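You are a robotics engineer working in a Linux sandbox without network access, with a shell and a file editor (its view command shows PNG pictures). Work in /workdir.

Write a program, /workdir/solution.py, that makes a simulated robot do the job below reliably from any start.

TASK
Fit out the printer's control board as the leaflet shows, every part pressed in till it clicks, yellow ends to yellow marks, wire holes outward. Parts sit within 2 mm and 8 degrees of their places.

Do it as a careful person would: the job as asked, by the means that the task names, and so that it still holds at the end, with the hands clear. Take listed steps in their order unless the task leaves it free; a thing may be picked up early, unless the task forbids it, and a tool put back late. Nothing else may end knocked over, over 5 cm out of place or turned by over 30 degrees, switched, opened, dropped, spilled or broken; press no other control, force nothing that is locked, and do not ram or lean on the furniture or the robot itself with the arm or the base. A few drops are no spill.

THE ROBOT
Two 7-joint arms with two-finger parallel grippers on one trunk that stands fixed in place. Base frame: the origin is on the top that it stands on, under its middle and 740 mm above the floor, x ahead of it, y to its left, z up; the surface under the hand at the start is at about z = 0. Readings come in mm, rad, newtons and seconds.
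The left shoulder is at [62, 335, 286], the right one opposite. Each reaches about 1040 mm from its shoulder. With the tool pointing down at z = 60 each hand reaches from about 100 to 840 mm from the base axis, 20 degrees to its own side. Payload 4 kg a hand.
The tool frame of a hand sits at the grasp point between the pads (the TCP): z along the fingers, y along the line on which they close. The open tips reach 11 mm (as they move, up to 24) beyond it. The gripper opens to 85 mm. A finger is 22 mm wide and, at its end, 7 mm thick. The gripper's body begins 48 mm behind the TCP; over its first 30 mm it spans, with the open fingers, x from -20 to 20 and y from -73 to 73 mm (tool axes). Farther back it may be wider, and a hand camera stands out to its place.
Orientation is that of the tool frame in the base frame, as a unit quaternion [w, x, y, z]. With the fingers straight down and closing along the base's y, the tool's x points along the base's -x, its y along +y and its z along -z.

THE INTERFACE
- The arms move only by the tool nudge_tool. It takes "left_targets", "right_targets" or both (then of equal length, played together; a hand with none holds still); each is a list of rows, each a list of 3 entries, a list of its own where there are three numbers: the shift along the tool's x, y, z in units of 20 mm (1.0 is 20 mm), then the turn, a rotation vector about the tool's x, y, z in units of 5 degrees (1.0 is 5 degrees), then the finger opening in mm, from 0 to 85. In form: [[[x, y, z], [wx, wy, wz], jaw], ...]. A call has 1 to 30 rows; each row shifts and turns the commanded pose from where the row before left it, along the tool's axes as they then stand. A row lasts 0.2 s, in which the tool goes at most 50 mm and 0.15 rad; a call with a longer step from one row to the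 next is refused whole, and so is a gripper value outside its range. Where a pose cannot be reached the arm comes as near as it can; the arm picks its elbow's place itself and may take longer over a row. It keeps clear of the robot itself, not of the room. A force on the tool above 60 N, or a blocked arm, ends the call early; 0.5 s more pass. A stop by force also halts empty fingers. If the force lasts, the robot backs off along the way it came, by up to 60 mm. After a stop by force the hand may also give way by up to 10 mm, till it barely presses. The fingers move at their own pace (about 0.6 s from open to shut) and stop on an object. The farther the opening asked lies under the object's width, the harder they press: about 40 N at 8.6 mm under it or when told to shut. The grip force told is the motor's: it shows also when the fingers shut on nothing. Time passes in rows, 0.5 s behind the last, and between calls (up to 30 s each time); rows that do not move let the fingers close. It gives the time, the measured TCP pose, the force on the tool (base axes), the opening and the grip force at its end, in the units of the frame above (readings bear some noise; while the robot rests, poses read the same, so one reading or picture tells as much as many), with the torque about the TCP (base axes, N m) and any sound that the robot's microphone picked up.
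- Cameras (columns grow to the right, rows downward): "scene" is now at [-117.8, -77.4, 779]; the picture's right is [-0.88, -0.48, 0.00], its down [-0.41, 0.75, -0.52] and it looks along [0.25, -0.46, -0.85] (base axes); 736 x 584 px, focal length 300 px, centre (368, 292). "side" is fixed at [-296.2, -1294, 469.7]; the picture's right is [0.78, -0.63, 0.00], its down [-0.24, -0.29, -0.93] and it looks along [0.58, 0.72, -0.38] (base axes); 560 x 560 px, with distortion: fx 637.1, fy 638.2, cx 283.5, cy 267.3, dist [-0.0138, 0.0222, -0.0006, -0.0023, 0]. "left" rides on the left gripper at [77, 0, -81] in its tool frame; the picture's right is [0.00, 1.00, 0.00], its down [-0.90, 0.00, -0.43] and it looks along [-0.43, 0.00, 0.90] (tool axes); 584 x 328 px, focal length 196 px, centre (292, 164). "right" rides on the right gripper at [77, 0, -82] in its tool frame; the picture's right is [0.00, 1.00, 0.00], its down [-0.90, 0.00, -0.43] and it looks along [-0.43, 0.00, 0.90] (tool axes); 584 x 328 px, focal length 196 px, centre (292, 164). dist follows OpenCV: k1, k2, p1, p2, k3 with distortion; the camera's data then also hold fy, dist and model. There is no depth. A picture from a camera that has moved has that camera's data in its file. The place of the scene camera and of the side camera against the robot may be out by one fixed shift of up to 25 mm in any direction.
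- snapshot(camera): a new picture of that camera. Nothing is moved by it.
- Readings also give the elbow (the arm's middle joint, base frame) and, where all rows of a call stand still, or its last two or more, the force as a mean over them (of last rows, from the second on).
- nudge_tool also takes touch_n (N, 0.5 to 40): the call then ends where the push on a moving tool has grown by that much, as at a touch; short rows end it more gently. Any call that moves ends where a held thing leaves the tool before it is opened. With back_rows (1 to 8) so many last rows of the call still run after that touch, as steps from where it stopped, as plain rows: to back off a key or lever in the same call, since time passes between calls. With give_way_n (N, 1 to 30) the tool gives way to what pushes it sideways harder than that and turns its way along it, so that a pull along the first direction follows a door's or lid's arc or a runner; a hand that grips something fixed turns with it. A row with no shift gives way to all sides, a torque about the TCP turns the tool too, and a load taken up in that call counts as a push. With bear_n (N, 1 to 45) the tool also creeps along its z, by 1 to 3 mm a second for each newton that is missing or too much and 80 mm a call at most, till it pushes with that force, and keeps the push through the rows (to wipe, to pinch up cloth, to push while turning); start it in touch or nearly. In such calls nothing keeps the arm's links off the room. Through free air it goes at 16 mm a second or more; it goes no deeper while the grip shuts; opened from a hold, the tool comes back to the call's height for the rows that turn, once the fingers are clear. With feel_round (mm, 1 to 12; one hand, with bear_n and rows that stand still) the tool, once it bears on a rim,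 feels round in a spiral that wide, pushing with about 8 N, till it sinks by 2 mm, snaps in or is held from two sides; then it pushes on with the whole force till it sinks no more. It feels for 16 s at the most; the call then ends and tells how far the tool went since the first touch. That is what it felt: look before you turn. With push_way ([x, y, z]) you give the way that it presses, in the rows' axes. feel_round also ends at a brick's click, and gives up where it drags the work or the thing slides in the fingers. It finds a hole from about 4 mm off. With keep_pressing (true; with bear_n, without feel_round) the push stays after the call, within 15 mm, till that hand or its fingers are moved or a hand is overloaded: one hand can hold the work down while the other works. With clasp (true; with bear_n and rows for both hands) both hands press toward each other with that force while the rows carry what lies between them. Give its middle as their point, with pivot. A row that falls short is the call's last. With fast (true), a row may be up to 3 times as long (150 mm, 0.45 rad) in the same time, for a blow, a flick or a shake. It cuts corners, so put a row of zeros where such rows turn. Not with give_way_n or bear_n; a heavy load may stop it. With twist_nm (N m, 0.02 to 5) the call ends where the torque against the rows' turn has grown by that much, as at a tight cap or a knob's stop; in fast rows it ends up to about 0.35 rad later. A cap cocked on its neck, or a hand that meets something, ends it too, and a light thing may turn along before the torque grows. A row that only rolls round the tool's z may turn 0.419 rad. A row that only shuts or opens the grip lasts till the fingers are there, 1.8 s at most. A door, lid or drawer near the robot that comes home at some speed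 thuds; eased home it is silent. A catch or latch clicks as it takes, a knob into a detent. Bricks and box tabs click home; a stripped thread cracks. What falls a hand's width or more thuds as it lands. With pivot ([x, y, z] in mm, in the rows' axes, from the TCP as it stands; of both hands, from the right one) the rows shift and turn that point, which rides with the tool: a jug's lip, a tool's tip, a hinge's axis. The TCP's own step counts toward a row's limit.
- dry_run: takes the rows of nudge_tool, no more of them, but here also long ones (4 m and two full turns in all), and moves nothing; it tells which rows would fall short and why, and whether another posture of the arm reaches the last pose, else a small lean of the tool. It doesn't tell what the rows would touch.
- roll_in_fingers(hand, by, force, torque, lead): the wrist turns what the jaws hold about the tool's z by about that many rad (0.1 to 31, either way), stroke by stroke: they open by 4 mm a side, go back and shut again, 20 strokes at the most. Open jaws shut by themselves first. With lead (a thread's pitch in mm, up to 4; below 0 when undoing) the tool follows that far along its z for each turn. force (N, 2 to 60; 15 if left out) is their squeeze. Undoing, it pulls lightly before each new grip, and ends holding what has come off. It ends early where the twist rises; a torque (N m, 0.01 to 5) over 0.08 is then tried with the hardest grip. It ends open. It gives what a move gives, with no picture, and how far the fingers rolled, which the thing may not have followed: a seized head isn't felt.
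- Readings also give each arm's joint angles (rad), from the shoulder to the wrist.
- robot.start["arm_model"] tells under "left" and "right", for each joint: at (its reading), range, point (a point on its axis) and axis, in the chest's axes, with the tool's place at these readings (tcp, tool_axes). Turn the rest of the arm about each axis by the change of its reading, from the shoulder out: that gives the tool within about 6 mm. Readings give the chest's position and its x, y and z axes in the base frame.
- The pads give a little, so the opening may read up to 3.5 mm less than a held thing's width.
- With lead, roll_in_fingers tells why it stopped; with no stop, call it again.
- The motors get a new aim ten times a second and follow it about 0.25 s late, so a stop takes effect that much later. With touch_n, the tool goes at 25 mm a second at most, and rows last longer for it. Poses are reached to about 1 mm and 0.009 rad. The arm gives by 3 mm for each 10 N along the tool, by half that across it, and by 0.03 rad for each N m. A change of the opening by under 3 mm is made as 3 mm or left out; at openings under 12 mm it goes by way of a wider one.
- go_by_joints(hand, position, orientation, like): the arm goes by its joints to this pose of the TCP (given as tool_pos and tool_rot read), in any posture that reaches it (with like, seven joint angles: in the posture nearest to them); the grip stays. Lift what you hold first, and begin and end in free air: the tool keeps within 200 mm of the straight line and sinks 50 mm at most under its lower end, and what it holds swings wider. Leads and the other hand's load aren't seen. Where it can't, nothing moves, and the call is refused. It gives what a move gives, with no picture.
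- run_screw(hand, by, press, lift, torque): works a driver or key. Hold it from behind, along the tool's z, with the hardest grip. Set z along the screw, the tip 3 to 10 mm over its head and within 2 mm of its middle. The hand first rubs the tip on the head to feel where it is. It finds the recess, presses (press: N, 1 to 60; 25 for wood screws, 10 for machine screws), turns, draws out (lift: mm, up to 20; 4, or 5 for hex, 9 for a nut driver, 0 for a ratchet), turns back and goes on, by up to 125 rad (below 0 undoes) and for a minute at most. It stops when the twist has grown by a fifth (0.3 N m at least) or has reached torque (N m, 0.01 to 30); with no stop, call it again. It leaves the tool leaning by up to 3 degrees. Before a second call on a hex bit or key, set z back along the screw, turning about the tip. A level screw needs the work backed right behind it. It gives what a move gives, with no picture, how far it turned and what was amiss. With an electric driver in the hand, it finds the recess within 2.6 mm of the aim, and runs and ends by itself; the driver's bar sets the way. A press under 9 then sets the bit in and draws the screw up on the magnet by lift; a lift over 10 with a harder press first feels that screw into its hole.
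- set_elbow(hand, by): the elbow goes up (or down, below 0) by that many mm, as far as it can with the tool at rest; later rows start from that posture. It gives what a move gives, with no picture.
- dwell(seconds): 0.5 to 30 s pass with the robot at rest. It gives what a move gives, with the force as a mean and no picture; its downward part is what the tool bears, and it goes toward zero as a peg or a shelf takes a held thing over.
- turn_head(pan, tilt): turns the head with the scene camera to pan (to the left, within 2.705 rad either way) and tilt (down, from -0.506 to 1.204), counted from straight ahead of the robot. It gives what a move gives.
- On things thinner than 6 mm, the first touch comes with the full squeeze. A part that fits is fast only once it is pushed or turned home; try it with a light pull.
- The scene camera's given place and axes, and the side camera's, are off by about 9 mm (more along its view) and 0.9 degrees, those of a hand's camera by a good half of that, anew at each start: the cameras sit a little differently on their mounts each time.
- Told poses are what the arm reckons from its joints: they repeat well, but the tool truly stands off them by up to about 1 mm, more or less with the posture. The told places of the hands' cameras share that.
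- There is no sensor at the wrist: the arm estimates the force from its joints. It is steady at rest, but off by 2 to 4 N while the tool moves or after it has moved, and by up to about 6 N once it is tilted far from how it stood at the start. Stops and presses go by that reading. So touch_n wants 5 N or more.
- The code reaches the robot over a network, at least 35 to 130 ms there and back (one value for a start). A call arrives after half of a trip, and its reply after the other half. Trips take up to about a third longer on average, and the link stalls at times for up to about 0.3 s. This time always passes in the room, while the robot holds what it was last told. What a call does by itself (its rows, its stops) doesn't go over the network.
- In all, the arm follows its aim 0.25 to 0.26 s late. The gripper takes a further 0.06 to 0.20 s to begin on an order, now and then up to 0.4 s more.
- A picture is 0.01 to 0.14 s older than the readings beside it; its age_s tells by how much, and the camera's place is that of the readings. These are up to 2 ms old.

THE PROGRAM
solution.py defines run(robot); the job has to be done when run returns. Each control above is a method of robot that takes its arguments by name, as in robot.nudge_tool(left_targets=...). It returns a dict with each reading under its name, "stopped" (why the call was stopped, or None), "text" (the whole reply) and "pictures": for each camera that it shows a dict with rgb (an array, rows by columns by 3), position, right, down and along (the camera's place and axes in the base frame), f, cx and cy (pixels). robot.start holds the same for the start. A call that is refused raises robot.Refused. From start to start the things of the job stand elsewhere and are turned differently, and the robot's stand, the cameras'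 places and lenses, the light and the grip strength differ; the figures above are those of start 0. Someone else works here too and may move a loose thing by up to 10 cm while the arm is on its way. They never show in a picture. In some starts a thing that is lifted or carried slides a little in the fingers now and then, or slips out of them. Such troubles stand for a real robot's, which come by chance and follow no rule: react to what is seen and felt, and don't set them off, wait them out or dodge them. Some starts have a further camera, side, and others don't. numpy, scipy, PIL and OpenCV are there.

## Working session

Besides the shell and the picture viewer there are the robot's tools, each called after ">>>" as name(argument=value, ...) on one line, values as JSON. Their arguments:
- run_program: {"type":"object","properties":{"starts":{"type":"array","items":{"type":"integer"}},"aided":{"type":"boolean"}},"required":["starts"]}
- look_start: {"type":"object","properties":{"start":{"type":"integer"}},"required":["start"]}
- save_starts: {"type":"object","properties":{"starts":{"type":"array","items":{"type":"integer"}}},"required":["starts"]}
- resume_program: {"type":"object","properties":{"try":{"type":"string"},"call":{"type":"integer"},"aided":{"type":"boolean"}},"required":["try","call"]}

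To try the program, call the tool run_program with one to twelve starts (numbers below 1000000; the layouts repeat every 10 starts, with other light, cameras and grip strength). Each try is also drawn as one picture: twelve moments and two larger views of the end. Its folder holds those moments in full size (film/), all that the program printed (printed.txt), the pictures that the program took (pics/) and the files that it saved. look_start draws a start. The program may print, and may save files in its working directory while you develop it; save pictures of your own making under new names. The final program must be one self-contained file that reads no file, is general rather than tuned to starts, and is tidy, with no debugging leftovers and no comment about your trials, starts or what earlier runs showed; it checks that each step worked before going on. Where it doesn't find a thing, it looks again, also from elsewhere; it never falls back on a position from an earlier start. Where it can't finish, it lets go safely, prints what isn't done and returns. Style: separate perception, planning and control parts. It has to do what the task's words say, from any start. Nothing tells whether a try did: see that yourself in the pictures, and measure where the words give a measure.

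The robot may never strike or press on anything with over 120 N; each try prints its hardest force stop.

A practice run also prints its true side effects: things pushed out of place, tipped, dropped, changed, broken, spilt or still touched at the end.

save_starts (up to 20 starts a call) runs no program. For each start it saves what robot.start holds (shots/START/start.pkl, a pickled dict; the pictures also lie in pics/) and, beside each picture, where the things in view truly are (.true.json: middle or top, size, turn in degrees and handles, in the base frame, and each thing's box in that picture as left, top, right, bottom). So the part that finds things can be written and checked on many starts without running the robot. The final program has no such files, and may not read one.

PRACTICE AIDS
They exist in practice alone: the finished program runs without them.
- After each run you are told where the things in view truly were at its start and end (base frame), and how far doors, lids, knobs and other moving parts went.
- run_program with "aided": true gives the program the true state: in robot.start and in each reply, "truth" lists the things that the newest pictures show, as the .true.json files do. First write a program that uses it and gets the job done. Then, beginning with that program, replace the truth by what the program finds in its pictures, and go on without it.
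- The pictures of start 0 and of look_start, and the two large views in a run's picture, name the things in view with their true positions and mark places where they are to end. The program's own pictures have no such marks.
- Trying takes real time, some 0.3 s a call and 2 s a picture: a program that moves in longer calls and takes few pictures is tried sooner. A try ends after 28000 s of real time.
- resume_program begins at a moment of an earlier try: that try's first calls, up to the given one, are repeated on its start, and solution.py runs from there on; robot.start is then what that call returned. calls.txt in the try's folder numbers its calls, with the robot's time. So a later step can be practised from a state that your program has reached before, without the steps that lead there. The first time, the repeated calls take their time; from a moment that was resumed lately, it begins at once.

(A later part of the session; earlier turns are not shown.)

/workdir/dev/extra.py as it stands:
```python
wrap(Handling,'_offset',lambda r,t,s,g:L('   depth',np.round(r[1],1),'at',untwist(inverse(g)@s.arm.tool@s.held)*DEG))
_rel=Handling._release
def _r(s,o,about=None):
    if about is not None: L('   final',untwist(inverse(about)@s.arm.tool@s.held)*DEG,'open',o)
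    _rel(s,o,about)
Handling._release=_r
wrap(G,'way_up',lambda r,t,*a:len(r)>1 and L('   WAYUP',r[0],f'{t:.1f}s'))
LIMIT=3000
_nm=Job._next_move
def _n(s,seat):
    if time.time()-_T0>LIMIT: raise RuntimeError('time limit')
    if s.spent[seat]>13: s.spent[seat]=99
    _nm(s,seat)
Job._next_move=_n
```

```bash
cd /workdir && cat src/i_scout.py; cat dev/hook.py
```

```text
# ======================================================================================
# Control: looking over the bench
# ======================================================================================

STRIP = 200.0


class Scout:
    """Leads the hand cameras over the bench and keeps the account of what lies there."""

    def __init__(self, crew, bench, head_picture):
        self.crew, self.bench, self.top = crew, bench, TopMap()
        eye, along = np.array(head_picture['position']), np.array(head_picture['along'])
        self.middle = float(np.clip(eye[1] - along[1] * eye[2] / min(along[2], -0.3), -700, 700))
        self.main = 'right' if self.middle < 0 else 'left'
        self.lost_at, self.blind = [], set()

    def survey(self):
        """Finds the board, the holders, the furniture and the parts that show from above."""
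        hand, bench, strips = self.main, self.bench, {}
        self.crew.arms[hand].open_to(85)
        ways = np.sign(self.middle - self.crew.arms[hand].tool[1, 3]) * np.array([-2, -1, 0, 1, 2, 3, 4, 5, -3, -4, -5])
        for count, y in enumerate(self.middle + STRIP * ways):
            strips[y] = self._overhead(hand, 240, y, 330) if abs(y) < 1050 else None
            if count >= 4 and strips[y] or count == 4:
                bench.board = find_board([view for view in strips.values() if view])
                if bench.board is not None:
                    break
        else:
            raise Trouble('the board was not found')
        self.middle = bench.board[1, 3]
        for y in np.r_[min(strips) - STRIP * np.arange(1, 4), max(strips) + STRIP * np.arange(1, 4)]:
            if abs(y - self.middle) < WORK_SPAN + 40:
                strips[y] = self._overhead(hand, 240, y, 330)
        if not self.calibrate(hand):
            raise Trouble(f'the {hand} camera could not be brought over the board')
        views = [self.crew.arms[hand].camera.revised(view) for view in strips.values() if view]
        bench.holders, bench.furniture = find_holders(views), Solids()
        for view in views:
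            self.note(view)
        bench.furniture = self.top.furniture(replace(bench, parts=[part for part in bench.parts if part.long]).clutter())
        bench.parts = [part for part in bench.parts if self._in_work_area(part.centre)]

    def calibrate(self, hand):
        """Finds out, from views of the board, how a hand's camera sits on its mount. Tells whether that is known."""
        bench, camera = self.bench, self.crew.arms[hand].camera
        if camera.calibrated or hand in self.blind:
            return camera.calibrated
        first = not self.crew.arms[other_hand(hand)].camera.calibrated
        views = list(itertools.islice(self._views(hand, bench.board[:3, 3], 175, WIDE_RAYS, by_turn=True), 6))
        if len(views) < 2:
            self.blind.add(hand)
            return False
        for _ in range(4):
            before = camera.mount
            camera.mount, board, camera.blur = calibrate(bench.board_shape(), views, bench.board, 20 if first else 1)
            bench.board = board if first else bench.board
            views = [camera.revised(view) for view in views]
            if max(apart(before, camera.mount)) < 1:
                break
        camera.calibrated = True
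        return True

    def _overhead(self, hand, x, y, height):
        arm = self.crew.arms[hand]
        for tool in itertools.islice(overhead_poses(self.crew.motion(hand, True), arm.camera.mount, arm.tool, x, y, height), 3):
            with contextlib.suppress(NoWay):
                self.crew.go(hand, tool)
                return self.crew.look(hand)
        return None

    def _views(self, hand, target, depth, rays, part=None, by_turn=False):
        """Views of a point from ever new sides; of a part whose pose is known, toward its telling side."""
        arm = self.crew.arms[hand]
        arm.open_to(85)
        vantages = Vantages(self.crew.motion(hand, True), arm.camera.mount,
                            self.bench.clutter(part) + self.bench.furniture, target, depth, rays)
        for _ in range(14):
            facing = part.pose[:3, 0 if part.kind in TERMINALS else 2] if part and part.kind else None
            tool = vantages.next(arm.tool, by_turn, facing)
            if tool is None:
                return
            try:
                self.crew.go(hand, tool)
            except NoWay:
                vantages.taken.pop()
            else:
                yield self.crew.look(hand)

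    def _any_views(self, target, depth, rays, part=None):
        """Views by the main hand, and where that has none by the other."""
        for hand in (self.main, other_hand(self.main)):
            if self.calibrate(hand):
                yield from self._views(hand, target, depth, rays, part)

    def _in_work_area(self, point):
        return (OPEN_ZONE[0] - 30 < point[0] < 560 and abs(point[1] - self.middle) < WORK_SPAN + 40
                and self.bench.furniture.clearance(np.r_[point, 0])[()] > -5)

    def _trued_up(self, view, point):
        place = apply(inverse(self.bench.board), point) * (1, 1, 0)
        return trued_up(view, self.bench.board_shape(), self.bench.board, place)

    def note(self, view, strays=False):
        """Enters the parts that a view shows anew and strikes out those that are gone.

        Gives the view's blobs; with `strays` also those on the board, which are not entered.
        """
        bench, bare = self.bench, bare_top(view)
        self.top.add(view, bare)
        bench.spots = self.top.spots(self.middle)
        eye = view.camera[:3, 3]
        blobs = find_blobs(view, bare, bench.holders, bench.board_shape(), bench.board, strays)
        blobs = [blob for blob in blobs if self._in_work_area(blob.pose[:3, 3]) and unit(eye - blob.pose[:3, 3])[2] > 0.5]
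        plain = bare | is_pink(view.rgb)
        for part in bench.loose():
            corners = part.solids().corners()
            mask = cover(view, corners)
            own = [blob for blob in blobs if blob.share_in(mask) > 0.3]
            if not own and view.shows(corners.reshape(-1, 3)).all() and plain[mask].mean() > 0.95:
                self.lose(part)
                continue
            nearest = min(own, key=lambda blob: np.linalg.norm(blob.pose[:3, 3] - part.centre), default=None)
            if nearest and not part.kind and not part.checked and nearest.whole and nearest.distance < part.distance - 20:
                part.take(nearest)
        self._enter([blob for blob in blobs if blob.pose[2, 3] < BOARD_HEIGHT], view)
        return blobs

    def _enter(self, blobs, view):
        known = cover(view, [corners for part in self.bench.loose() for corners in part.solids().corners()], 3)
        self.bench.parts += [Part().take(blob) for blob in blobs if blob.share_in(known) < 0.3]

    def lose(self, part):
        if part in self.bench.parts:
            self.bench.parts.remove(part)
            self.lost_at.append(part.centre)

    def inspect(self, part):
        """Reads the kind and pose of a part, and of those close to it, from near by."""
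        part.forget()
        bench, seen, part.checked = self.bench, [], False
        stray = bench.beside_board(part.centre, 0) and not part.long
        rays = WIDE_RAYS + ((-0.45, -0.35), (0.45, -0.35)) if part.long else NEAR_RAYS
        for view in self._any_views(part.centre, 165 if part.long else 105, rays, part):
            seen.append(self.note(self._trued_up(view, part.centre) if stray else view, stray))
            if part not in bench.parts:
                return
            if len(seen) in (3, 5, 7) and (self._read(part, seen) or len(seen) == (7 if part.kind else 5)):
                break
        else:
            self._read(part, seen)
        part.checked = True
        if part.kind is None and (part.centre[2] > BOARD_HEIGHT or len(self._blobs_of(part, seen)) < 2):
            bench.parts.remove(part)
        for other in bench.loose():
            if not other.kind and not other.checked and other.solids().clearance(np.r_[part.centre, 0], 99)[()] < 45:
                other.checked = self._read(other, seen)

    @staticmethod
    def _blobs_of(part, seen):
        def off(blob):
            sight = unit(blob.pose[:3, 3] - blob.view.camera[:3, 3])
            return np.linalg.norm(np.cross(blob.pose[:3, 3] - part.centre, sight))
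        nearest = [min(blobs, key=off) for blobs in seen if blobs]
        return sorted((blob for blob in nearest if off(blob) < (70 if part.long else 18)), key=lambda blob: not blob.whole)

    def _read(self, part, seen):
        """Sets the part's kind and pose if the views allow; tells whether they leave no doubt."""
        bench, blobs = self.bench, self._blobs_of(part, seen)
        if len(blobs) < 2:
            return False
        likeness = {kind: np.mean([blob.likeness(kind) for blob in blobs]) for kind in KINDS}
        kinds = [kind for kind in KINDS if likeness[kind] > max(0.4, max(likeness.values()) - 0.25)]
        kinds = [BRIDGE] if BRIDGE in kinds else kinds
        if not kinds:
            return False
        leaning = bool(bench.clutter(part).clearance(np.r_[crossing(blobs), 0])[()] < 15) and not part.long
        levels = [0.0] + [HOLDER.high[0, 2], BOARD_HEIGHT + PLATE.high[0, 2], BOARD_HEIGHT] * leaning
        readings = recognise(blobs, kinds, levels, leaning, bench.scenery(part))
        if readings[0].explained < GOOD_READING and not leaning and not part.long:
            readings = sorted(readings + recognise(blobs, kinds, levels, True, bench.scenery(part)), key=lambda reading: reading.cost)
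        best = readings[0]
        if best.explained < FAIR_READING:
            return False
        part.kind, part.pose, part.likeness = best.kind, best.pose, likeness
        alike, sure = [best.pose], best.explained > GOOD_READING and len(blobs) > 2
        if best.kind in TERMINALS:
            alike.append(best.pose @ turn(EZ, 180))
            evidence = sum(hole_evidence(best.kind, best.pose, blob.view) for blob in blobs)
            part.pose, sure = alike[evidence < 0], sure and abs(evidence) > 0.8
        rivals = [r for r in readings if r.kind is not best.kind or not any(same_pose(best.kind, r.pose, at) for at in alike)]
        return sure and all(r.cost > 1.04 * best.cost for r in rivals)

    def find(self, kind):
        """A loose part of this kind whose pose is known."""
        searches = self._searches(kind)
        for _ in range(90):
            ready = [part for part in self.bench.loose() if part.checked and part.kind is kind]
            likely = [part for part in self.bench.loose() if not part.checked and (
                part.kind is kind if part.kind else part.likeness[kind] > max(0.45, max(part.likeness.values()) - 0.2))]
            least = min((len(part.failures) for part in likely), default=np.inf)
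            if any(len(part.failures) <= least + 1 for part in ready):
                return min(reversed(ready), key=lambda part: len(part.failures))
            if likely:
                self.inspect(max(likely, key=lambda part: part.likeness[kind] - len(part.failures)))
            elif not next(searches, False):
                break
        raise NotFound(f'no {kind.name} was found')

    def _searches(self, kind):
        """Ever wider looks for a part that is missing."""
        while self.lost_at:
            point = np.r_[self.lost_at.pop()[:2], 10]
            for view in itertools.islice(self._any_views(point, 220, WIDE_RAYS), 2):
                self.note(view)
                yield True
            if self.bench.beside_board(point, 40):
                yield from self._search_board(kind)
        yield from self._search_gaps()
        for part in self.bench.loose():
            part.distance = np.inf
        for y in self.middle + 150 * np.array([0, -1, -2, -3, 1, 2, 3]):
            view = self._overhead(self.main, 220, y, 250)
            if view:
                self.note(view)
                yield True
        yield from self._search_board(kind)
        yield from self._search_edges()
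        for part in sorted(self.bench.loose(), key=lambda part: -part.likeness[kind] - 0.5 * (part.kind is None))[:4]:
            self.inspect(part)
            yield True

    def _search_gaps(self):
        """Looks where the top has not been seen bare."""
        tried = [arm.chain.column[0] for arm in self.crew.arms.values()] + [HEAD_POST[0]]
        for _ in range(10):
            cells = self.top.unexplained(self.middle, self.bench.clutter() + self.bench.furniture)
            cells = cells[ball_gaps(np.c_[cells, np.zeros(len(cells))][:, None], np.array(tried)) > 8]
            if not len(cells):
                return
            tried.append(np.r_[cells[np.abs(cells[:, 1] - self.middle).argmin()], 30])
            for view in itertools.islice(self._any_views(tried[-1][:3], 190, WIDE_RAYS), 1):
                self.note(view)
                yield True

    def _search_board(self, kind):
        """Looks for a part that lies on the board."""
        for y in (-50, 50):
            middle = apply(self.bench.board, (0, y, 0))
            for view in itertools.islice(self._any_views(middle, 150, WIDE_RAYS), 2):
                view = self._trued_up(view, middle)
                self._enter([blob for blob in self.note(view, True) if blob.likeness(kind) > 0.65], view)
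                yield True

    def _search_edges(self):
        """Looks round the board from near by."""
        for x, y in ((-85, -70), (-85, 70), (0, 120), (85, 70), (85, -70), (0, -120)):
            target = apply(self.bench.board, (x, y, 8 - BOARD_HEIGHT))
            for view in itertools.islice(self._any_views(target, 140, WIDE_RAYS), 2):
                self.note(view)
                yield True

    def check_seats(self, parts):
        """Looks whether these parts sit rightly in their seats; one that doesn't counts as loose again."""
        middle = np.mean([part.centre for part in parts], axis=0)
        spread = max(np.linalg.norm(part.centre - middle) + part.kind.body.radius for part in parts)
        views = list(itertools.islice(self._any_views(middle, 95 + 0.7 * spread, WIDE_RAYS, parts[0]), 2))
        for part in parts:
            part.checked = True
            if not self._sits(part, views):
                near = itertools.islice(self._any_views(part.centre, 165 if part.long else 100, NEAR_RAYS, part), 3)
                if not self._sits(part, list(near), True):
                    print(f'{part.seat.label}: the {part.kind.name} does not sit rightly')
                    part.forget()

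    def _sits(self, part, views, if_unclear=False):
        views = [self._trued_up(view, part.centre) for view in views if view.shows(part.centre[None]).all()]
        if not views:
            return if_unclear
        planned, others = read_in_seat(part.kind, part.pose, views, self.bench.scenery(part))
        off = [r for r in others if not same_pose(part.kind, r.pose, part.pose, 1.8, 7)]
        if part.kind in TERMINALS:
            off = [r for r in off if r.pose[:3, 0] @ part.pose[:3, 0] > 0]
            if sum(hole_evidence(part.kind, part.pose, view) for view in views) < (-0.8 if if_unclear else 0.5):
                return False
        if if_unclear:
            return planned.explained > 0.15 and all(r.cost > 0.8 * planned.cost for r in off)
        return planned.explained > FAIR_READING and all(r.cost > 0.92 * planned.cost for r in off)
import time,sys,traceback,builtins,resource
exec(open('/workdir/dev/store.py').read())
np.set_printoptions(precision=1,suppress=True,linewidth=200)
_F=open('log.txt','w');_T0=time.time();_S={'v':0,'d':0,'calls':0,'truth':None,'t':0}
DEG=np.r_[1,1,1,57.3,57.3,57.3]
def L(*a): builtins.print(*a,file=_F,flush=True)
def print(*a):
    L('!!!',*a);_S['n']=_S.get('n',0)+1
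    if str(a[0]).startswith(('Not fit','All parts','Stopped','real','Traceback')) or 'Error' in str(a[0]): builtins.print(*[str(x)[-400:] for x in a],flush=True)
def D(name,o):
    _S['d']+=1;n=f'd{_S["d"]:03d}_{name}';dump(n+'.pkl',o);return n
def _vn(v):
    e=_RGB.get(id(v.rgb));return e[0] if e else -1
def _who():
    f=sys._getframe(2);o=[]
    while f and len(o)<2:
        n=f.f_code.co_name
        if n not in('g','look','_look','run_rows','follow','line','_call','w','_go_by_joints','_travel','go','_go'): o.append(n)
        f=f.f_back
    return '<'.join(o)
def _truth(p):
    if not _S['truth']: return ''
    t=min(_S['truth'],key=lambda t:np.linalg.norm(np.array(t['centre'])-p));return f"TRUE {t['name']} d{np.array(t['centre'])-p} yaw{t.get('yaw')} tilt{t.get('tilt')}"
class _Robot:
    def __init__(s,r): s.r=r;s.start=r.start;s.Refused=r.Refused
    def __getattr__(s,name):
        def g(**kw):
            _S['calls']+=1
            try: r=getattr(s.r,name)(**kw)
            except s.r.Refused as e: L('    REFUSED',name,str(e)[:200]);raise
            if name=='snapshot': _S['truth']=r.get('truth');_S['pic']=r['pictures'][kw['camera']]['rgb'];return r
            h=kw.get('hand') or ('left' if 'left_targets' in kw else 'right');rows=kw.get(h+'_targets',[]);_S['t']=r['t']
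            opt={k:v for k,v in kw.items() if k in('touch_n','bear_n','feel_round')}
            odd={k:v for k,v in r.items() if k not in('pictures','text','truth','t','stopped','stops so far') and not k.startswith(('left','right','chest','head'))}
            L(f'    #{_S["calls"]} {r["t"]:.0f} {name[:2]}{len(rows) or ""} {h[0]}',np.array(r[h+'_tool_pos']),'F',np.array(r[h+'_wrist_force']),'g',r[h+'_finger_gap'],opt or '',r['stopped'] or '',odd or '',_who())
            return r
        return g
def wrap(owner,name,after):
    f=owner[name] if isinstance(owner,dict) else getattr(owner,name)
    def w(*a,**k):
        t=time.process_time();r=f(*a,**k);after(r,time.process_time()-t,*a,**k);return r
    if isinstance(owner,dict): owner[name]=w
    else: setattr(owner,name,w)
def _look(v,t,arm,balls):
    _S['v']+=1;_RGB[id(v.rgb)]=(_S['v'],weakref.ref(v.rgb));tag=_who()
    pickle.dump({**v.__dict__,'rgb':cv2.imencode('.png',_S['pic'])[1],'grey':arm.camera.grey,'free':np.packbits(v.free>0),'truth':_S['truth'],'tag':tag},open(f'v{_S["v"]:03d}.pkl','wb'))
    L(f'   view {_S["v"]} {tag}')
wrap(Arm,'look',_look)
G=globals()
wrap(G,'calibrate',lambda r,t,*a:L('  CAL',D('cal',(a,r)),untwist(inverse(CAMERA_MOUNT)@r[0])*DEG,'board',untwist(r[1])*DEG,r[2],f'{t:.1f}s'))
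def _rec(R,t,blobs,kinds,levels,leaning,scenery):
    c=apply(R[0].pose,R[0].kind.middle)
    L('  REC',D('rec',((blobs,kinds,levels,leaning,scenery),R)),[_vn(b.view) for b in blobs],'lean'*leaning,c,'up',R[0].pose[2,:3],[(r.kind.name[:8],round(float(r.explained),2),round(r.cost)) for r in R],f'{t:.1f}s',_truth(c))
wrap(G,'recognise',_rec)
def _con(r,t,kind,at,v,scenery):
    c=apply(r.pose,kind.middle);L('  CONF',D('conf',((kind,at,v,scenery),r)),_vn(v),c-apply(at,kind.middle),f'{apart(at,r.pose)[1]:.1f}deg expl {r.explained:.2f}',_truth(c))
wrap(G,'confirm',_con)
def _hand(r,t,kind,handle,held,v):
    d=np.r_[apply(r.pose,kind.middle)-apply(held,kind.middle),untwist(r.pose@inverse(held))[3:]]*DEG
    L('  HAND',D('hand',((kind,handle,held,v),r)),_vn(v),d,f'expl {r.explained:.2f} {t:.1f}s',_truth(apply(v.tool@held,kind.middle)))
wrap(G,'read_in_hand',_hand)
def _seat(r,t,kind,goal,V,scenery):
    p,O=r;L('  SEAT',D('seat',((kind,goal,V,scenery),r)),kind.name[:8],[_vn(v) for v in V],f'expl {p.explained:.2f}',[(*np.round(apart(goal@shift(kind.middle),o.pose@shift(kind.middle)),1).tolist(),round(float(o.cost/p.cost),2)) for o in O],f'{t:.1f}s',_truth(apply(goal,kind.middle)))
wrap(G,'read_in_seat',_seat)
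wrap(G,'hole_evidence',lambda r,t,k,at,v:L('   HOLES',_vn(v),round(r,2)))
wrap(G,'locate_board',lambda r,t,s,b,v,p:L('  BOARD',_vn(v),untwist(inverse(b@shift(p))@r@shift(p))*DEG,f'{t:.1f}s'))
def _mv(m,t,P):
    n=D('plan',(P.bench,P.motions,P.hand_costs,P.part,P.seat,m))
    if m is None: return L(' MOVE none',n,P.kind.name,P.part.centre,f'{t:.1f}s')
    L(' MOVE',n,P.seat.label,P.kind.name,P.part.centre,m.hand,f'h{P.kind.handles.index(m.grasp.handle)} tilt {tilt_of(m.start@m.grasp.tool):.0f}>{tilt_of(m.end@m.grasp.tool):.0f} cost {m.cost:.1f}',np.array(m.grasp.margins),'SEAT' if m.seat else m.end[:2,3],f'{t:.1f}s','pad',apply(inverse(m.grasp.tool),m.grasp.handle.middle))
wrap(MovePlanner,'next_move',_mv);wrap(MovePlanner,'move_aside',_mv)
def _plan(r,t,m,tool,q,goal):
    if r is None: L('  NOWAY',D('way',(m,tool,q,goal)),f'{t:.1f}s')
wrap(Motion,'plan',_plan)
def _sur(r,t,s):
    L(' SURVEY',D('sur',(s.bench,s.top)),[h[:2,3] for h in s.bench.holders])
    for p in s.bench.parts: k=max(p.likeness,key=p.likeness.get);L('     ',p.centre,p.size,k.name,round(p.likeness[k],2))
wrap(Scout,'survey',_sur)
wrap(Scout,'lose',lambda r,t,s,p:L('  LOST',p.centre))
_press=Arm.press
def press(s,*a,**k):
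    t0=s.tool;r=_press(s,*a,**k);L('  PRESS',s.tool[:3,3]-t0[:3,3],f'{apart(t0,s.tool)[1]:.1f}deg',r.get('heard'),r['stopped']);return r
Arm.press=press
if os.path.exists('/workdir/dev/extra.py'): exec(open('/workdir/dev/extra.py').read())
_run=run
def run(robot):
    try: _run(_Robot(robot))
    except Exception: print(traceback.format_exc()[-900:])
    print(f'real {_S.get("n",1)-1} troubles {time.time()-_T0:.0f}s cpu {time.process_time():.0f}s sim {_S["t"]:.0f}s views {_S["v"]} calls {_S["calls"]} mem {resource.getrusage(0).ru_maxrss//1024}')
```

```bash
cd /workdir && for s in 10 11 12 13 14 15 16 17 18 19; do echo "== $s"; grep -n "^!!!" runs/018_start$s/log.txt | cut -c1-150 | grep -v Traceback; done; dev/lg 18.10 185 215
```

```text
== 10
205:!!! Y: the fingers did not get round the stepper driver
489:!!! Z2: the fingers did not get round the stepper driver
527:!!! Z2: the fingers did not get round the stepper driver
618:!!! Z2: the left hand lost its part
751:!!! E: the right hand lost its part
770:!!! E: no grasp was found for the extruder driver
793:!!! E: no grasp was found for the extruder driver
818:!!! E: no grasp was found for the extruder driver
847:!!! E: no grasp was found for the extruder driver
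881:!!! E: no grasp was found for the extruder driver
1071:!!! Not fitted: E (extruder driver), 10A (10 A fuse), RELAY (relay), RADIO (radio module), FAN (narrow terminal block), HOT END (narrow terminal 
1072:!!! about_middle(kind, at, (6, 6, 4), 12)))
1087:!!! real 11 troubles 1487s cpu 348s sim 1730s views 182 calls 828 mem 313
== 11
223:!!! Y: no grasp was found for the stepper driver
311:!!! Y: the fingers did not get round the stepper driver
430:!!! Z1: no grasp was found for the stepper driver
461:!!! Z1: the fingers did not get round the stepper driver
495:!!! Z1: no grasp was found for the stepper driver
526:!!! Z1: the fingers did not get round the stepper driver
542:!!! Z1: no grasp was found for the stepper driver
629:!!! Z2: no grasp was found for the stepper driver
639:!!! Z2: no grasp was found for the stepper driver
662:!!! Z2: no grasp was found for the stepper driver
685:!!! Z2: no grasp was found for the stepper driver
695:!!! Z2: no grasp was found for the stepper driver
718:!!! Z2: no grasp was found for the stepper driver
901:!!! 15A: the fingers did not get round the 15 A fuse
1200:!!! 10A: the 10 A fuse did not click in
1350:!!! RELAY: the left hand found no way to [ 189. -543.   89.] (the left arm did not get to its posture: None)
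1488:!!! RELAY: the relay was not seen in the fingers
1577:!!! RELAY: the left hand found no way to [ 189. -540.   88.] (the left arm did not get to its posture: None)
1750:!!! RELAY: the relay did not click in
2144:!!! Not fitted: Z2 (stepper driver), POWER (wide terminal block), FANS (fan bridge)
2145:!!! ^^^
2164:!!! real 20 troubles 2280s cpu 330s sim 3198s views 373 calls 1683 mem 373
== 12
657:!!! Not fitted: 10A (10 A fuse), RELAY (relay), RADIO (radio module), FAN (narrow terminal block), HOT END (narrow terminal block), BED (wide term
658:!!! 
680:!!! real 1 troubles 832s cpu 130s sim 974s views 113 calls 512 mem 310
== 13
284:!!! Z1: the stepper driver no longer lies as it was seen
303:!!! Not fitted: Z1 (stepper driver), Z2 (stepper driver), E (extruder driver), 20A (20 A fuse), 15A (15 A fuse), 10A (10 A fuse), RELAY (relay), R
304:!!! ^^^
323:!!! real 2 troubles 461s cpu 69s sim 538s views 50 calls 238 mem 329
== 14
117:!!! X: the fingers did not close rightly on the stepper driver
369:!!! Z1: no grasp was found for the stepper driver
500:!!! Z2: no grasp was found for the stepper driver
510:!!! Z2: no grasp was found for the stepper driver
520:!!! Z2: no grasp was found for the stepper driver
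572:!!! Z2: no grasp was found for the stepper driver
589:!!! Z2: no grasp was found for the stepper driver
599:!!! Z2: no grasp was found for the stepper driver
940:!!! RELAY: the relay was not seen in the fingers
1007:!!! RELAY: the relay was not seen in the fingers
1461:!!! FANS: the fan bridge no longer lies as it was seen
1538:!!! FANS: the fan bridge no longer lies as it was seen
1568:!!! Not fitted: Z2 (stepper driver), FANS (fan bridge)
1569:!!! about_middle(kind, at, (6, 6, 4), 12)))
1584:!!! real 13 troubles 2008s cpu 402s sim 2352s views 266 calls 1188 mem 452
== 15
172:!!! X: the stepper driver has slid too far in the fingers
950:!!! 10A: the 10 A fuse did not click in
1069:!!! 10A: the 10 A fuse did not click in
1177:!!! 10A: the 10 A fuse did not click in
1217:!!! 10A: the fingers did not get round the 10 A fuse
1280:!!! 10A: the left hand lost its part
1500:!!! FAN: no grasp was found for the narrow terminal block
1520:!!! FAN: no grasp was found for the narrow terminal block
1545:!!! FAN: the fan bridge no longer lies as it was seen
1585:!!! FAN: no grasp was found for the narrow terminal block
1600:!!! FAN: no grasp was found for the narrow terminal block
1884:!!! Not fitted: 10A (10 A fuse), FAN (narrow terminal block)
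1885:!!! real 11 troubles 1993s cpu 267s sim 2772s views 278 calls 1405 mem 375
== 16
579:!!! 20A: the fingers did not get round the 20 A fuse
785:!!! 15A: the 15 A fuse did not click in
1038:!!! RELAY: the fingers did not close rightly on the relay
1069:!!! Not fitted: RELAY (relay), RADIO (radio module), FAN (narrow terminal block), HOT END (narrow terminal block), BED (wide terminal block), POW
1070:!!! 
1092:!!! real 4 troubles 1415s cpu 291s sim 1695s views 176 calls 817 mem 338
== 17
80:!!! X: the stepper driver no longer lies as it was seen
553:!!! E: the fingers did not get round the extruder driver
604:!!! E: the fingers did not get round the extruder driver
638:!!! E: the fingers did not get round the extruder driver
843:!!! Not fitted: 15A (15 A fuse), 10A (10 A fuse), RELAY (relay), RADIO (radio module), FAN (narrow terminal block), HOT END (narrow terminal block
844:!!! ^^^
863:!!! real 5 troubles 1139s cpu 208s sim 1423s views 141 calls 662 mem 360
== 18
387:!!! Z1: the stepper driver did not click in
716:!!! Not fitted: 20A (20 A fuse), 15A (15 A fuse), 10A (10 A fuse), RELAY (relay), RADIO (radio module), FAN (narrow terminal block), HOT END (narr
717:!!! ^^^
736:!!! real 2 troubles 940s cpu 131s sim 1213s views 110 calls 558 mem 346
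== 19
191:!!! X: the stepper driver did not click in
219:!!! Not fitted: X (stepper driver), Y (stepper driver), Z1 (stepper driver), Z2 (stepper driver), E (extruder driver), 20A (20 A fuse), 15A (15 A 
220:!!! ], about_middle(best.kind, at, 3, 6)))
235:!!! real 2 troubles 409s cpu 76s sim 383s views 39 calls 159 mem 273
 view 35 _confirm<_lay_down
 CONF d017_conf 35 [-0.4 0. -0.] 0.5deg expl 0.80 TRUE stepper driver d[-0.5 -0.5 -0.3] yaw-13.0 tilt100
 MOVE d018_plan Y stepper driver [380.5 -211.5 7.3] left h0 tilt 68>32 cost 4.6 [2.2 2.3] SEAT 0.7s pad [-4.6 0. 26.1]
 #155 350 nu2 l [324.9 -199.3 36.4] F [0.9 -2.6 5.] g 25.0 _pick
 view 36 _confirm<_pick
 CONF d019_conf 36 [-0.3 -0.1 -0.] 0.5deg expl 0.64 TRUE stepper driver d[-0.2 -0.4 -0.3] yaw-13.0 tilt100
 #157 351 nu7 l [335.4 -203. 30.] F [0.1 -1.1 3.8] g 25.0 t11 STOP: the force on the tool changed by as much as was asked; the commanded pose now lies on the row's line, as far along as the tool got {'stopped i
 #158 352 nu1 l [334.1 -202.3 30.3] F [1.8 -3.3 3.2] g 25.0 feel_along<_pick
 #159 354 nu6 l [337. -203.3 30.1] F [0.8 -1.1 4.2] g 25.0 t11 STOP: the force on the tool changed by as much as was asked; the commanded pose now lies on the row's line, as far along as the tool got {'stopped 
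 view 37 _confirm<_pick
 CONF d020_conf 37 [-0.3 -0.1 -0.] 0.6deg expl 0.68 TRUE stepper driver d[0.1 -0.3 -0.3] yaw-13.0 tilt100
 #161 355 nu4 l [307.6 -194.6 44.7] F [2.6 -3. 1.9] g 25.0 _let_go_where_it_lies<_pick
!!! Y: the fingers did not get round the stepper driver
```

```bash
cd /workdir && cat src/f_plan.py
```

```text
# ======================================================================================
# Planning: the arms, the room they move in, and ways through it
# ======================================================================================

HANDS = ('left', 'right')
PAD_WIDTH, PAD_LENGTH, PAD_THICK = 22.0, 37.5, 7.0
CLUTTER_TOP = 62.0
HEAD_POST = np.array([(0, 0, 20, 58)] + [(x, 0, 88, 40) for x in (-90, -60, -30, 0, 25, 48)]
                     + [(0, 0, z, 27) for z in range(115, 800, 30)], float)


def finger_balls(gap):
    """One finger with its links as balls (x, y, z, radius) in the tool frame."""
    y, z = gap / 2, tip_reach(gap)
    across = np.linspace(-11, 11, 7)
    balls = [(x, y + dy, z, 0) for x in across for dy in (0.8, PAD_THICK)]
    balls += [(x, y + dy, z - back, 0) for x in (-11, 11) for dy in (0.8, PAD_THICK) for back in (5, 10, 16, 23, 30, 37)]
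    for side in (-1, 1):
        balls += [(5 * side, y + 7, z - 24, 6), (6 * side, y + 11, z - 34, 7), (12 * side, y + 7.5, z - 46, 8),
                  (9 * side, y + 25, z - 51, 8), (9 * side, 52 + y / 4, -62, 11), (9 * side, 50, -85, 14)]
    return np.array(balls)


def hand_balls(gap):
    finger = finger_balls(gap)
    body = [(0, y, -69, 22) for y in (-24, 0, 24)] + [(0, 0, z, 43) for z in (-112, -145)]
    body += [(x, y, z, 13) for x, z in ((88, -84), (68, -95)) for y in (-11, 11)] + [(48, 0, -112, 16)]
    body += [(52, y, -166, 22) for y in (-26, 0, 26)] + [(0, 0, z, 45) for z in (-185, -225, -265, -309)]
    return np.vstack([finger, finger * (1, -1, 1, 1), body])


def placed(balls, at):
    """Balls carried by one pose or by a stack of poses."""
    centres = balls[:, :3] @ np.swapaxes(at[..., :3, :3], -1, -2) + at[..., None, :3, 3]
    return np.concatenate([centres, np.broadcast_to(balls[:, 3:], centres.shape[:-1] + (1,))], -1)


class Solids:
    """Turned boxes, for asking how far balls keep clear of them."""

    def __init__(self, items=()):
        self.items = list(items)
        self.to_box = np.array([inverse(at) for at, _ in self.items], np.float32).reshape(-1, 4, 4)
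        self.half = np.array([half for _, half in self.items], np.float32).reshape(-1, 3)

    def __add__(self, other):
        return Solids(self.items + other.items)

    @staticmethod
    def block(low, high, at=np.eye(4)):
        low, high = np.asarray(low, float), np.asarray(high, float)
        return Solids([(at @ shift((low + high) / 2), (high - low) / 2)])

    @staticmethod
    def of(shape, at):
        return Solids((at @ shift((low + high) / 2), (high - low) / 2)
                      for low, high in zip(shape.low, shape.high) if min(high - low) > 0.8)

    def corners(self):
        return np.array([apply(at, (2 * CORNER_BITS - 1) * half) for at, half in self.items]).reshape(-1, 8, 3)

    def near(self, point, distance):
        if not self.items:
            return self
        return Solids(itertools.compress(self.items, self._distances(np.array([point]), slice(None))[0] < distance))

    def _distances(self, points, which):
        to_box = self.to_box[which]
        local = (points.astype(np.float32) @ to_box[:, :3, :3].reshape(-1, 3).T).reshape(len(points), -1, 3)
        out = np.abs(local + to_box[:, :3, 3]) - self.half[which]
        x, y, z = np.moveaxis(out, -1, 0)
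        inside = np.minimum(np.maximum(np.maximum(x, y), z), 0)
        return np.sqrt(np.maximum(x, 0) ** 2 + np.maximum(y, 0) ** 2 + np.maximum(z, 0) ** 2) + inside

    def clearance(self, balls, enough=40.0):
        """For each ball the gap to the nearest box, up to `enough`."""
        flat = balls.reshape(-1, 4)
        out = np.full(len(flat), enough)
        if self.items and len(flat):
            middle = (flat[:, :3].min(0) + flat[:, :3].max(0)) / 2
            span = (np.linalg.norm(flat[:, :3] - middle, axis=1) + flat[:, 3]).max()
            near = self._distances(middle[None], slice(None))[0] < span + enough
            for i in range(0, len(flat) if near.any() else 0, 4000):
                part = flat[i:i + 4000]
                out[i:i + 4000] = np.minimum(self._distances(part[:, :3], near).min(1) - part[:, 3], enough)
        return out.reshape(balls.shape[:-1])


def ball_gaps(a, b):
    """Least gap between the sets of balls a[..., n, 4] and b[..., m, 4]."""
    d = a[..., :, None, :3] - b[..., None, :, :3]
    return (np.sqrt((d * d).sum(-1)) - a[..., :, None, 3] - b[..., None, :, 3]).min((-1, -2))


class Chain:
    """Kinematics of one arm, from the robot's own model of it."""

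    SWIVELS = np.radians([-70, -50, -32, -15, 0, 15, 32, 50, 70])

    def __init__(self, model, chest):
        points = np.vstack([model['point'], model['tcp']]).astype(float)
        axes, tool = np.array(model['axis'], float), np.array(model['tool_axes']).T
        for i, angle in enumerate(model['at']):
            rot = Rotation.from_rotvec(-unit(axes[i]) * angle).as_matrix()
            points[i + 1:] = (points[i + 1:] - points[i]) @ rot.T + points[i]
            axes[i + 1:], tool = axes[i + 1:] @ rot.T, rot @ tool
        self.points, self.axes, self.tool = points + chest, np.round(axes), np.round(tool)
        self.limits = np.array(model['range'])
        self.shoulder = np.r_[self.points[0, :2], self.points[1, 2]]
        self.upper, self.fore, self.wrist = np.diff(self.points[1::2, 2])
        self.column = np.array([(*self.shoulder[:2], z, 47) for z in range(0, 150, 21)]
                               + [(*self.shoulder[:2], z, 58) for z in (185, 235, 286)], float)
        self._cross = [np.cross(np.eye(3), axis) for axis in self.axes]

    def forward(self, q):
        """Joint points, joint axes and tool poses for a stack of postures."""
        q = np.atleast_2d(q)
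        rot, points, axes = np.tile(np.eye(3), (len(q), 1, 1)), [np.tile(self.points[0], (len(q), 1))], []
        for i, k in enumerate(self._cross):
            axes.append(rot @ self.axes[i])
            rot = rot @ (np.eye(3) + np.sin(q[:, i, None, None]) * k + (1 - np.cos(q[:, i, None, None])) * (k @ k))
            points.append(points[-1] + rot @ (self.points[i + 1] - self.points[i]))
        tools = np.tile(np.eye(4), (len(q), 1, 1))
        tools[:, :3, :3], tools[:, :3, 3] = rot @ self.tool, points[-1]
        return np.stack(points, 1), np.stack(axes, 1), tools

    def refine(self, q, goal, rounds=3):
        """Nearby postures that reach the goal, and which of them do."""
        q = np.atleast_2d(q)
        for i in range(rounds + 1):
            points, axes, tools = self.forward(q)
            spin = goal[..., :3, :3] @ np.swapaxes(tools[:, :3, :3], 1, 2)
            miss = np.c_[(goal[..., :3, 3] - points[:, 7]) / 300, Rotation.from_matrix(spin).as_rotvec()]
            if i < rounds:
                j = np.concatenate([np.cross(axes, points[:, 7:] - points[:, :7]) / 300, axes], 2)
                q = q + (j @ np.linalg.solve(np.swapaxes(j, 1, 2) @ j + 1e-4 * np.eye(6), miss[..., None]))[..., 0]
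        return q, np.abs(miss).max(1) < 0.004

    def slack(self, q):
        """Distance of each posture from the nearest joint limit, or from a stretched elbow."""
        return np.minimum(np.minimum(q - self.limits[:, 0], self.limits[:, 1] - q).min(-1), q[..., 3] - 0.2)

    def wrist_slack(self, tools):
        """How far the wrist stays inside its range of distances from the shoulder."""
        d = np.linalg.norm(tools[..., :3, 3] - self.wrist * tools[..., :3, 2] - self.shoulder, axis=-1)
        return np.minimum(d - 264, self.upper + self.fore - 12 - d)

    def in_range(self, points):
        return np.abs(np.linalg.norm(points[:, :2] - self.shoulder[:2], axis=1) - 410) < 290

    def postures(self, goal):
        """Elbow-up postures for a tool pose."""
        if self.wrist_slack(goal) < 0:
            return np.zeros((0, 7))
        line = goal[:3, 3] - self.wrist * goal[:3, 2] - self.shoulder
        d, n = np.linalg.norm(line), unit(line)
        up = unit(EZ - n[2] * n)
        along = (self.upper ** 2 - self.fore ** 2 + d * d) / (2 * d)
        elbow = along * n + np.sqrt(self.upper ** 2 - along ** 2) * (
            np.cos(self.SWIVELS)[:, None] * up + np.sin(self.SWIVELS)[:, None] * np.cross(n, up))
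        upper, fore = elbow / self.upper, (line - elbow) / self.fore
        hinge = np.cross(upper, fore)
        hinge /= np.linalg.norm(hinge, axis=1, keepdims=True)
        shoulder, forearm = (np.stack([np.cross(hinge, z), hinge, z], 2) for z in (upper, fore))
        wrist = np.swapaxes(forearm, 1, 2) @ goal[:3, :3] @ self.tool.T

        def zyz(m, s):
            return np.c_[np.arctan2(s * m[:, 1, 2], s * m[:, 0, 2]), s * np.arccos(np.clip(m[:, 2, 2], -1, 1)),
                         np.arctan2(s * m[:, 2, 1], -s * m[:, 2, 0])]
        bend = np.arccos((upper * fore).sum(1))
        q = np.vstack([np.c_[zyz(shoulder, a), bend, zyz(wrist, b)] for a in (1, -1) for b in (1, -1)])
        q = q * self.axes.sum(1)
        q = q[(self.slack(q) > 0) & (np.abs(q[:, 2]) < 2.0)]
        if len(q):
            q, reached = self.refine(q, goal)
            q = q[reached & (self.slack(q) > 0.05)]
        return q

    def split(self, start, goal):
        """Postures on the straight way in joint space, between which the tool strays little."""
        q = np.linspace(start, goal, 9)
        at = self.forward(q)[0][:, 7]
        stray = np.linalg.norm(at - np.linspace(at[0], at[-1], 9), axis=1).max()
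        if stray < 110 and at[:, 2].min() > at[[0, -1], 2].min() - 25 and np.abs(goal - start).max() < 2.6:
            return [goal]
        via = max(q[[4, 3, 5]], key=lambda posture: min(self.bend(posture), 0.2))
        return self.split(start, via) + self.split(via, goal)

    @staticmethod
    def bend(q):
        """How far shoulder and wrist are from straight, where a pose no longer tells the posture."""
        return np.minimum(np.abs(q[..., 1]), np.abs(q[..., 5]))

    def link_balls(self, points):
        """Upper arm and forearm as balls, for a stack of joint points."""
        balls = [np.c_[points[:, a] + s * (points[:, b] - points[:, a]), np.full(len(points), r)]
                 for a, b, s, r in [(1, 3, s, 54) for s in (.25, .42, .6, .8)] + [(1, 3, 1, 66)]
                 + [(3, 5, s, 50) for s in (.2, .4, .6, .8)] + [(3, 5, 1, 58)]]
        return np.stack(balls, 1)


class Motion:
    """Ways for one arm past the furniture, the things on the bench, the robot's body and the other arm."""

    random = np.random.default_rng(0)
    BEHIND = Solids.block((-900, -5, 0), (-40, 5, 1500)) + Solids.block((-900, -1500, 0), (-420, 1500, 1500))
    HIGHEST_TOOL = 720

    def __init__(self, chain, furniture, clutter, other_arm, gap, load=None):
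        self.chain, self.furniture, self.clutter, self.other = chain, furniture + self.BEHIND, clutter, other_arm
        hand = hand_balls(gap)
        tips = np.array([(x, s * (gap / 2 + 3.5), tip_reach(gap) - back, 8)
                         for x in (-6, 6) for s in (-1, 1) for back in (4, 16, 30)])
        self.hand = np.vstack([hand[hand[:, 3] > 7], tips] + ([] if load is None else [load]))

    def arm_room(self, q):
        """Least gap of the upper arm and forearm to anything."""
        points, _, tools = self.chain.forward(q)
        links = self.chain.link_balls(points)
        hand = placed(self.hand[self.hand[:, 2] > -250], tools)
        return np.min([self.furniture.clearance(links).min(1), (links[..., 2] - links[..., 3]).min(1) - 50,
                       ball_gaps(links, self.other), ball_gaps(links[:, 6:], self.chain.column),
                       ball_gaps(hand, links[:, :3])], axis=0)

    def hand_room(self, tools, low=False):
        """Least gap of the hand; unless it works `low`, it has to stay above all that lies on the bench."""
        hand = placed(self.hand, np.asarray(tools))
        height = (hand[..., 2] - hand[..., 3]).min(1)
        below = np.minimum(height, self.clutter.clearance(hand).min(1)) if low else height - CLUTTER_TOP
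        return np.min([self.furniture.clearance(hand).min(1), ball_gaps(hand, self.other),
                       ball_gaps(hand, self.chain.column), below], axis=0)

    def room(self, q):
        tools = self.chain.forward(q)[2]
        return np.min([self.arm_room(q), self.hand_room(tools), self.HIGHEST_TOOL - tools[:, 2, 3]], axis=0)

    def _rated(self, goal, margin):
        """The postures that reach a pose with room to spare, and how awkward each is."""
        q = self.chain.postures(goal)
        room = self.arm_room(q) if len(q) else np.zeros(0)
        q, room = q[room > margin], room[room > margin]
        return q, (1 - room / 40 + 10 * np.maximum(0, 0.3 - self.chain.slack(q)) + 3 * np.maximum(0, 0.3 - self.chain.bend(q))
                   + 3 * np.maximum(0, np.abs(q[:, 4]) - 1.7))

    def awkwardness(self, goal, margin=10):
        """Of the best posture for a pose; infinite if there is none."""
        return self._rated(goal, margin)[1].min(initial=np.inf)

    def ranked(self, goal, q_now):
        """Postures for a pose, the best first."""
        q, cost = self._rated(goal, 10)
        if not len(q):
            return q
        return q[np.argsort(cost + np.abs(q - q_now) @ (0.25, 0.25, 0.25, 0.25, 0.25, 0.25, 0.06) - self.chain.forward(q)[0][:, 3, 2] / 80)]

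    def follow(self, q, tools):
        """The posture at the end of a list of tool poses, or None where the arm can't keep up."""
        out, least = [q], min(0.03, self.chain.slack(q) - 0.03)
        for tool in tools:
            q, reached = self.chain.refine(q, tool)
            if not reached[0] or self.chain.slack(q)[0] < least or np.abs(q[0] - out[-1]).max() > 0.6:
                return None
            out.append(q[0])
        return out[-1] if self.arm_room(np.array(out[1:])).min() > 3 else None

    def line_free(self, a, b, margin=10):
        """Whether the hand can go straight from a to b, never much nearer to things than at its ends."""
        tools = np.array([a] + straight(a, b, 8))
        room = self.hand_room(tools, low=True)
        away = 2.5 * np.arange(len(tools))
        need = np.minimum(margin, np.minimum(room[0] - 1.5 + away, room[-1] - 1.5 + away[::-1]))
        return bool((room >= need).all())

    def way_out(self, tool, q):
        """A pose above the clutter that the hand reaches in a straight line, with its posture."""
        if self.hand_room([tool])[0] > 18:
            return tool, q
        ways = [EZ, unit(EZ - tool[:3, 2]), -tool[:3, 2]]
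        ways += [unit(EZ + slope * turn(EZ, a)[:3, 0]) for slope in (0.5, 1.5) for a in range(0, 360, 45)]
        lengths = np.arange(10, 190, 10)
        for need in (22, 12):
            for way in ways:
                ends = np.array([shift(way * length) @ tool for length in lengths])
                free = ends[self.hand_room(ends) > need]
                if len(free) and self.line_free(tool, free[0]):
                    end = self.follow(q, straight(tool, free[0]))
                    if end is not None:
                        return free[0], end
        return None

    def plan(self, tool, q, goal):
        """Legs from here to the goal: ('line', pose) or ('swing', postures). None if there is no way."""
        mm, degrees = apart(tool, goal)
        if mm < 280 and degrees < 50 and self.line_free(tool, goal):
            end = self.follow(q, straight(tool, goal))
            if end is not None and (self.chain.slack(end) > 0.15 or mm + degrees < 40):
                return [('line', goal)]
        leave = self.way_out(tool, q)
        for posture in self.ranked(goal, q)[:6] if leave else ():
            arrive = self.way_out(goal, posture)
            route = arrive and self.route(leave[1], arrive[1])
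            if route:
                return [('line', leave[0])] * (leave[0] is not tool) + [('swing', route), ('line', goal)]
        return None

    def _open(self, a, b, needs):
        """Whether the straight way between two postures is free; less room is asked near its given ends."""
        q = np.linspace(a, b, int(np.abs(b - a).max() / 0.06) + 2)
        need = np.min([room + 60 * np.abs(q - end).max(1) for end, room in needs] + [np.full(len(q), 25)], axis=0)
        return bool((self.room(q[::4]) >= need[::4]).all() and (self.room(q) >= need).all())

    def _detours(self, start, goal):
        """Postures to try on the way: first with the hand farther out and higher, then ever wider at random."""
        for out, share in itertools.product((1, 2, 3, 4), (0.5, 0.05, 0.95)):
            q = start + share * (goal - start)
            yield q - np.array([0, 0.1, 0, 0.15, 0, 0, 0]) * out
            yield q - np.array([0.2 * np.sign(q[0]), 0.05, 0.25 * q[2], 0.15, 0, 0, 0]) * out
        for spread in np.linspace(0.15, 1.3, 150):
            yield start + self.random.uniform(0, 1) * (goal - start) + self.random.normal(0, spread, 7)

    def route(self, start, goal):
        """Postures from start to goal with free straight ways between them, or None."""
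        needs = [(q, min(room, 25) - 8) for q, room in zip((start, goal), self.room(np.array([start, goal])))]
        if self._open(start, goal, needs):
            return [goal]
        trees = [[[start]], [[goal]]]
        for q in self._detours(start, goal):
            q = np.clip(q, self.chain.limits[:, 0] + 0.1, self.chain.limits[:, 1] - 0.1)
            if self.chain.slack(q) < 0.05 or self.chain.bend(q) < 0.12 or self.room(q)[0] < 28:
                continue
            links = []
            for tree in trees:
                nearest = sorted(tree, key=lambda branch: np.abs(branch[-1] - q).sum())[:2]
                parent = next((branch for branch in nearest if self._open(branch[-1], q, needs)), None)
                if parent:
                    tree.append(parent + [q])
                    links.append(parent)
            if len(links) == 2:
                return self._shortened(links[0] + [q] + links[1][::-1], needs)[1:]
        return None

    def _shortened(self, route, needs):
        for i in range(len(route) - 2, 0, -1):
            if self._open(route[i - 1], route[i + 1], needs):
                del route[i]
        return route
```

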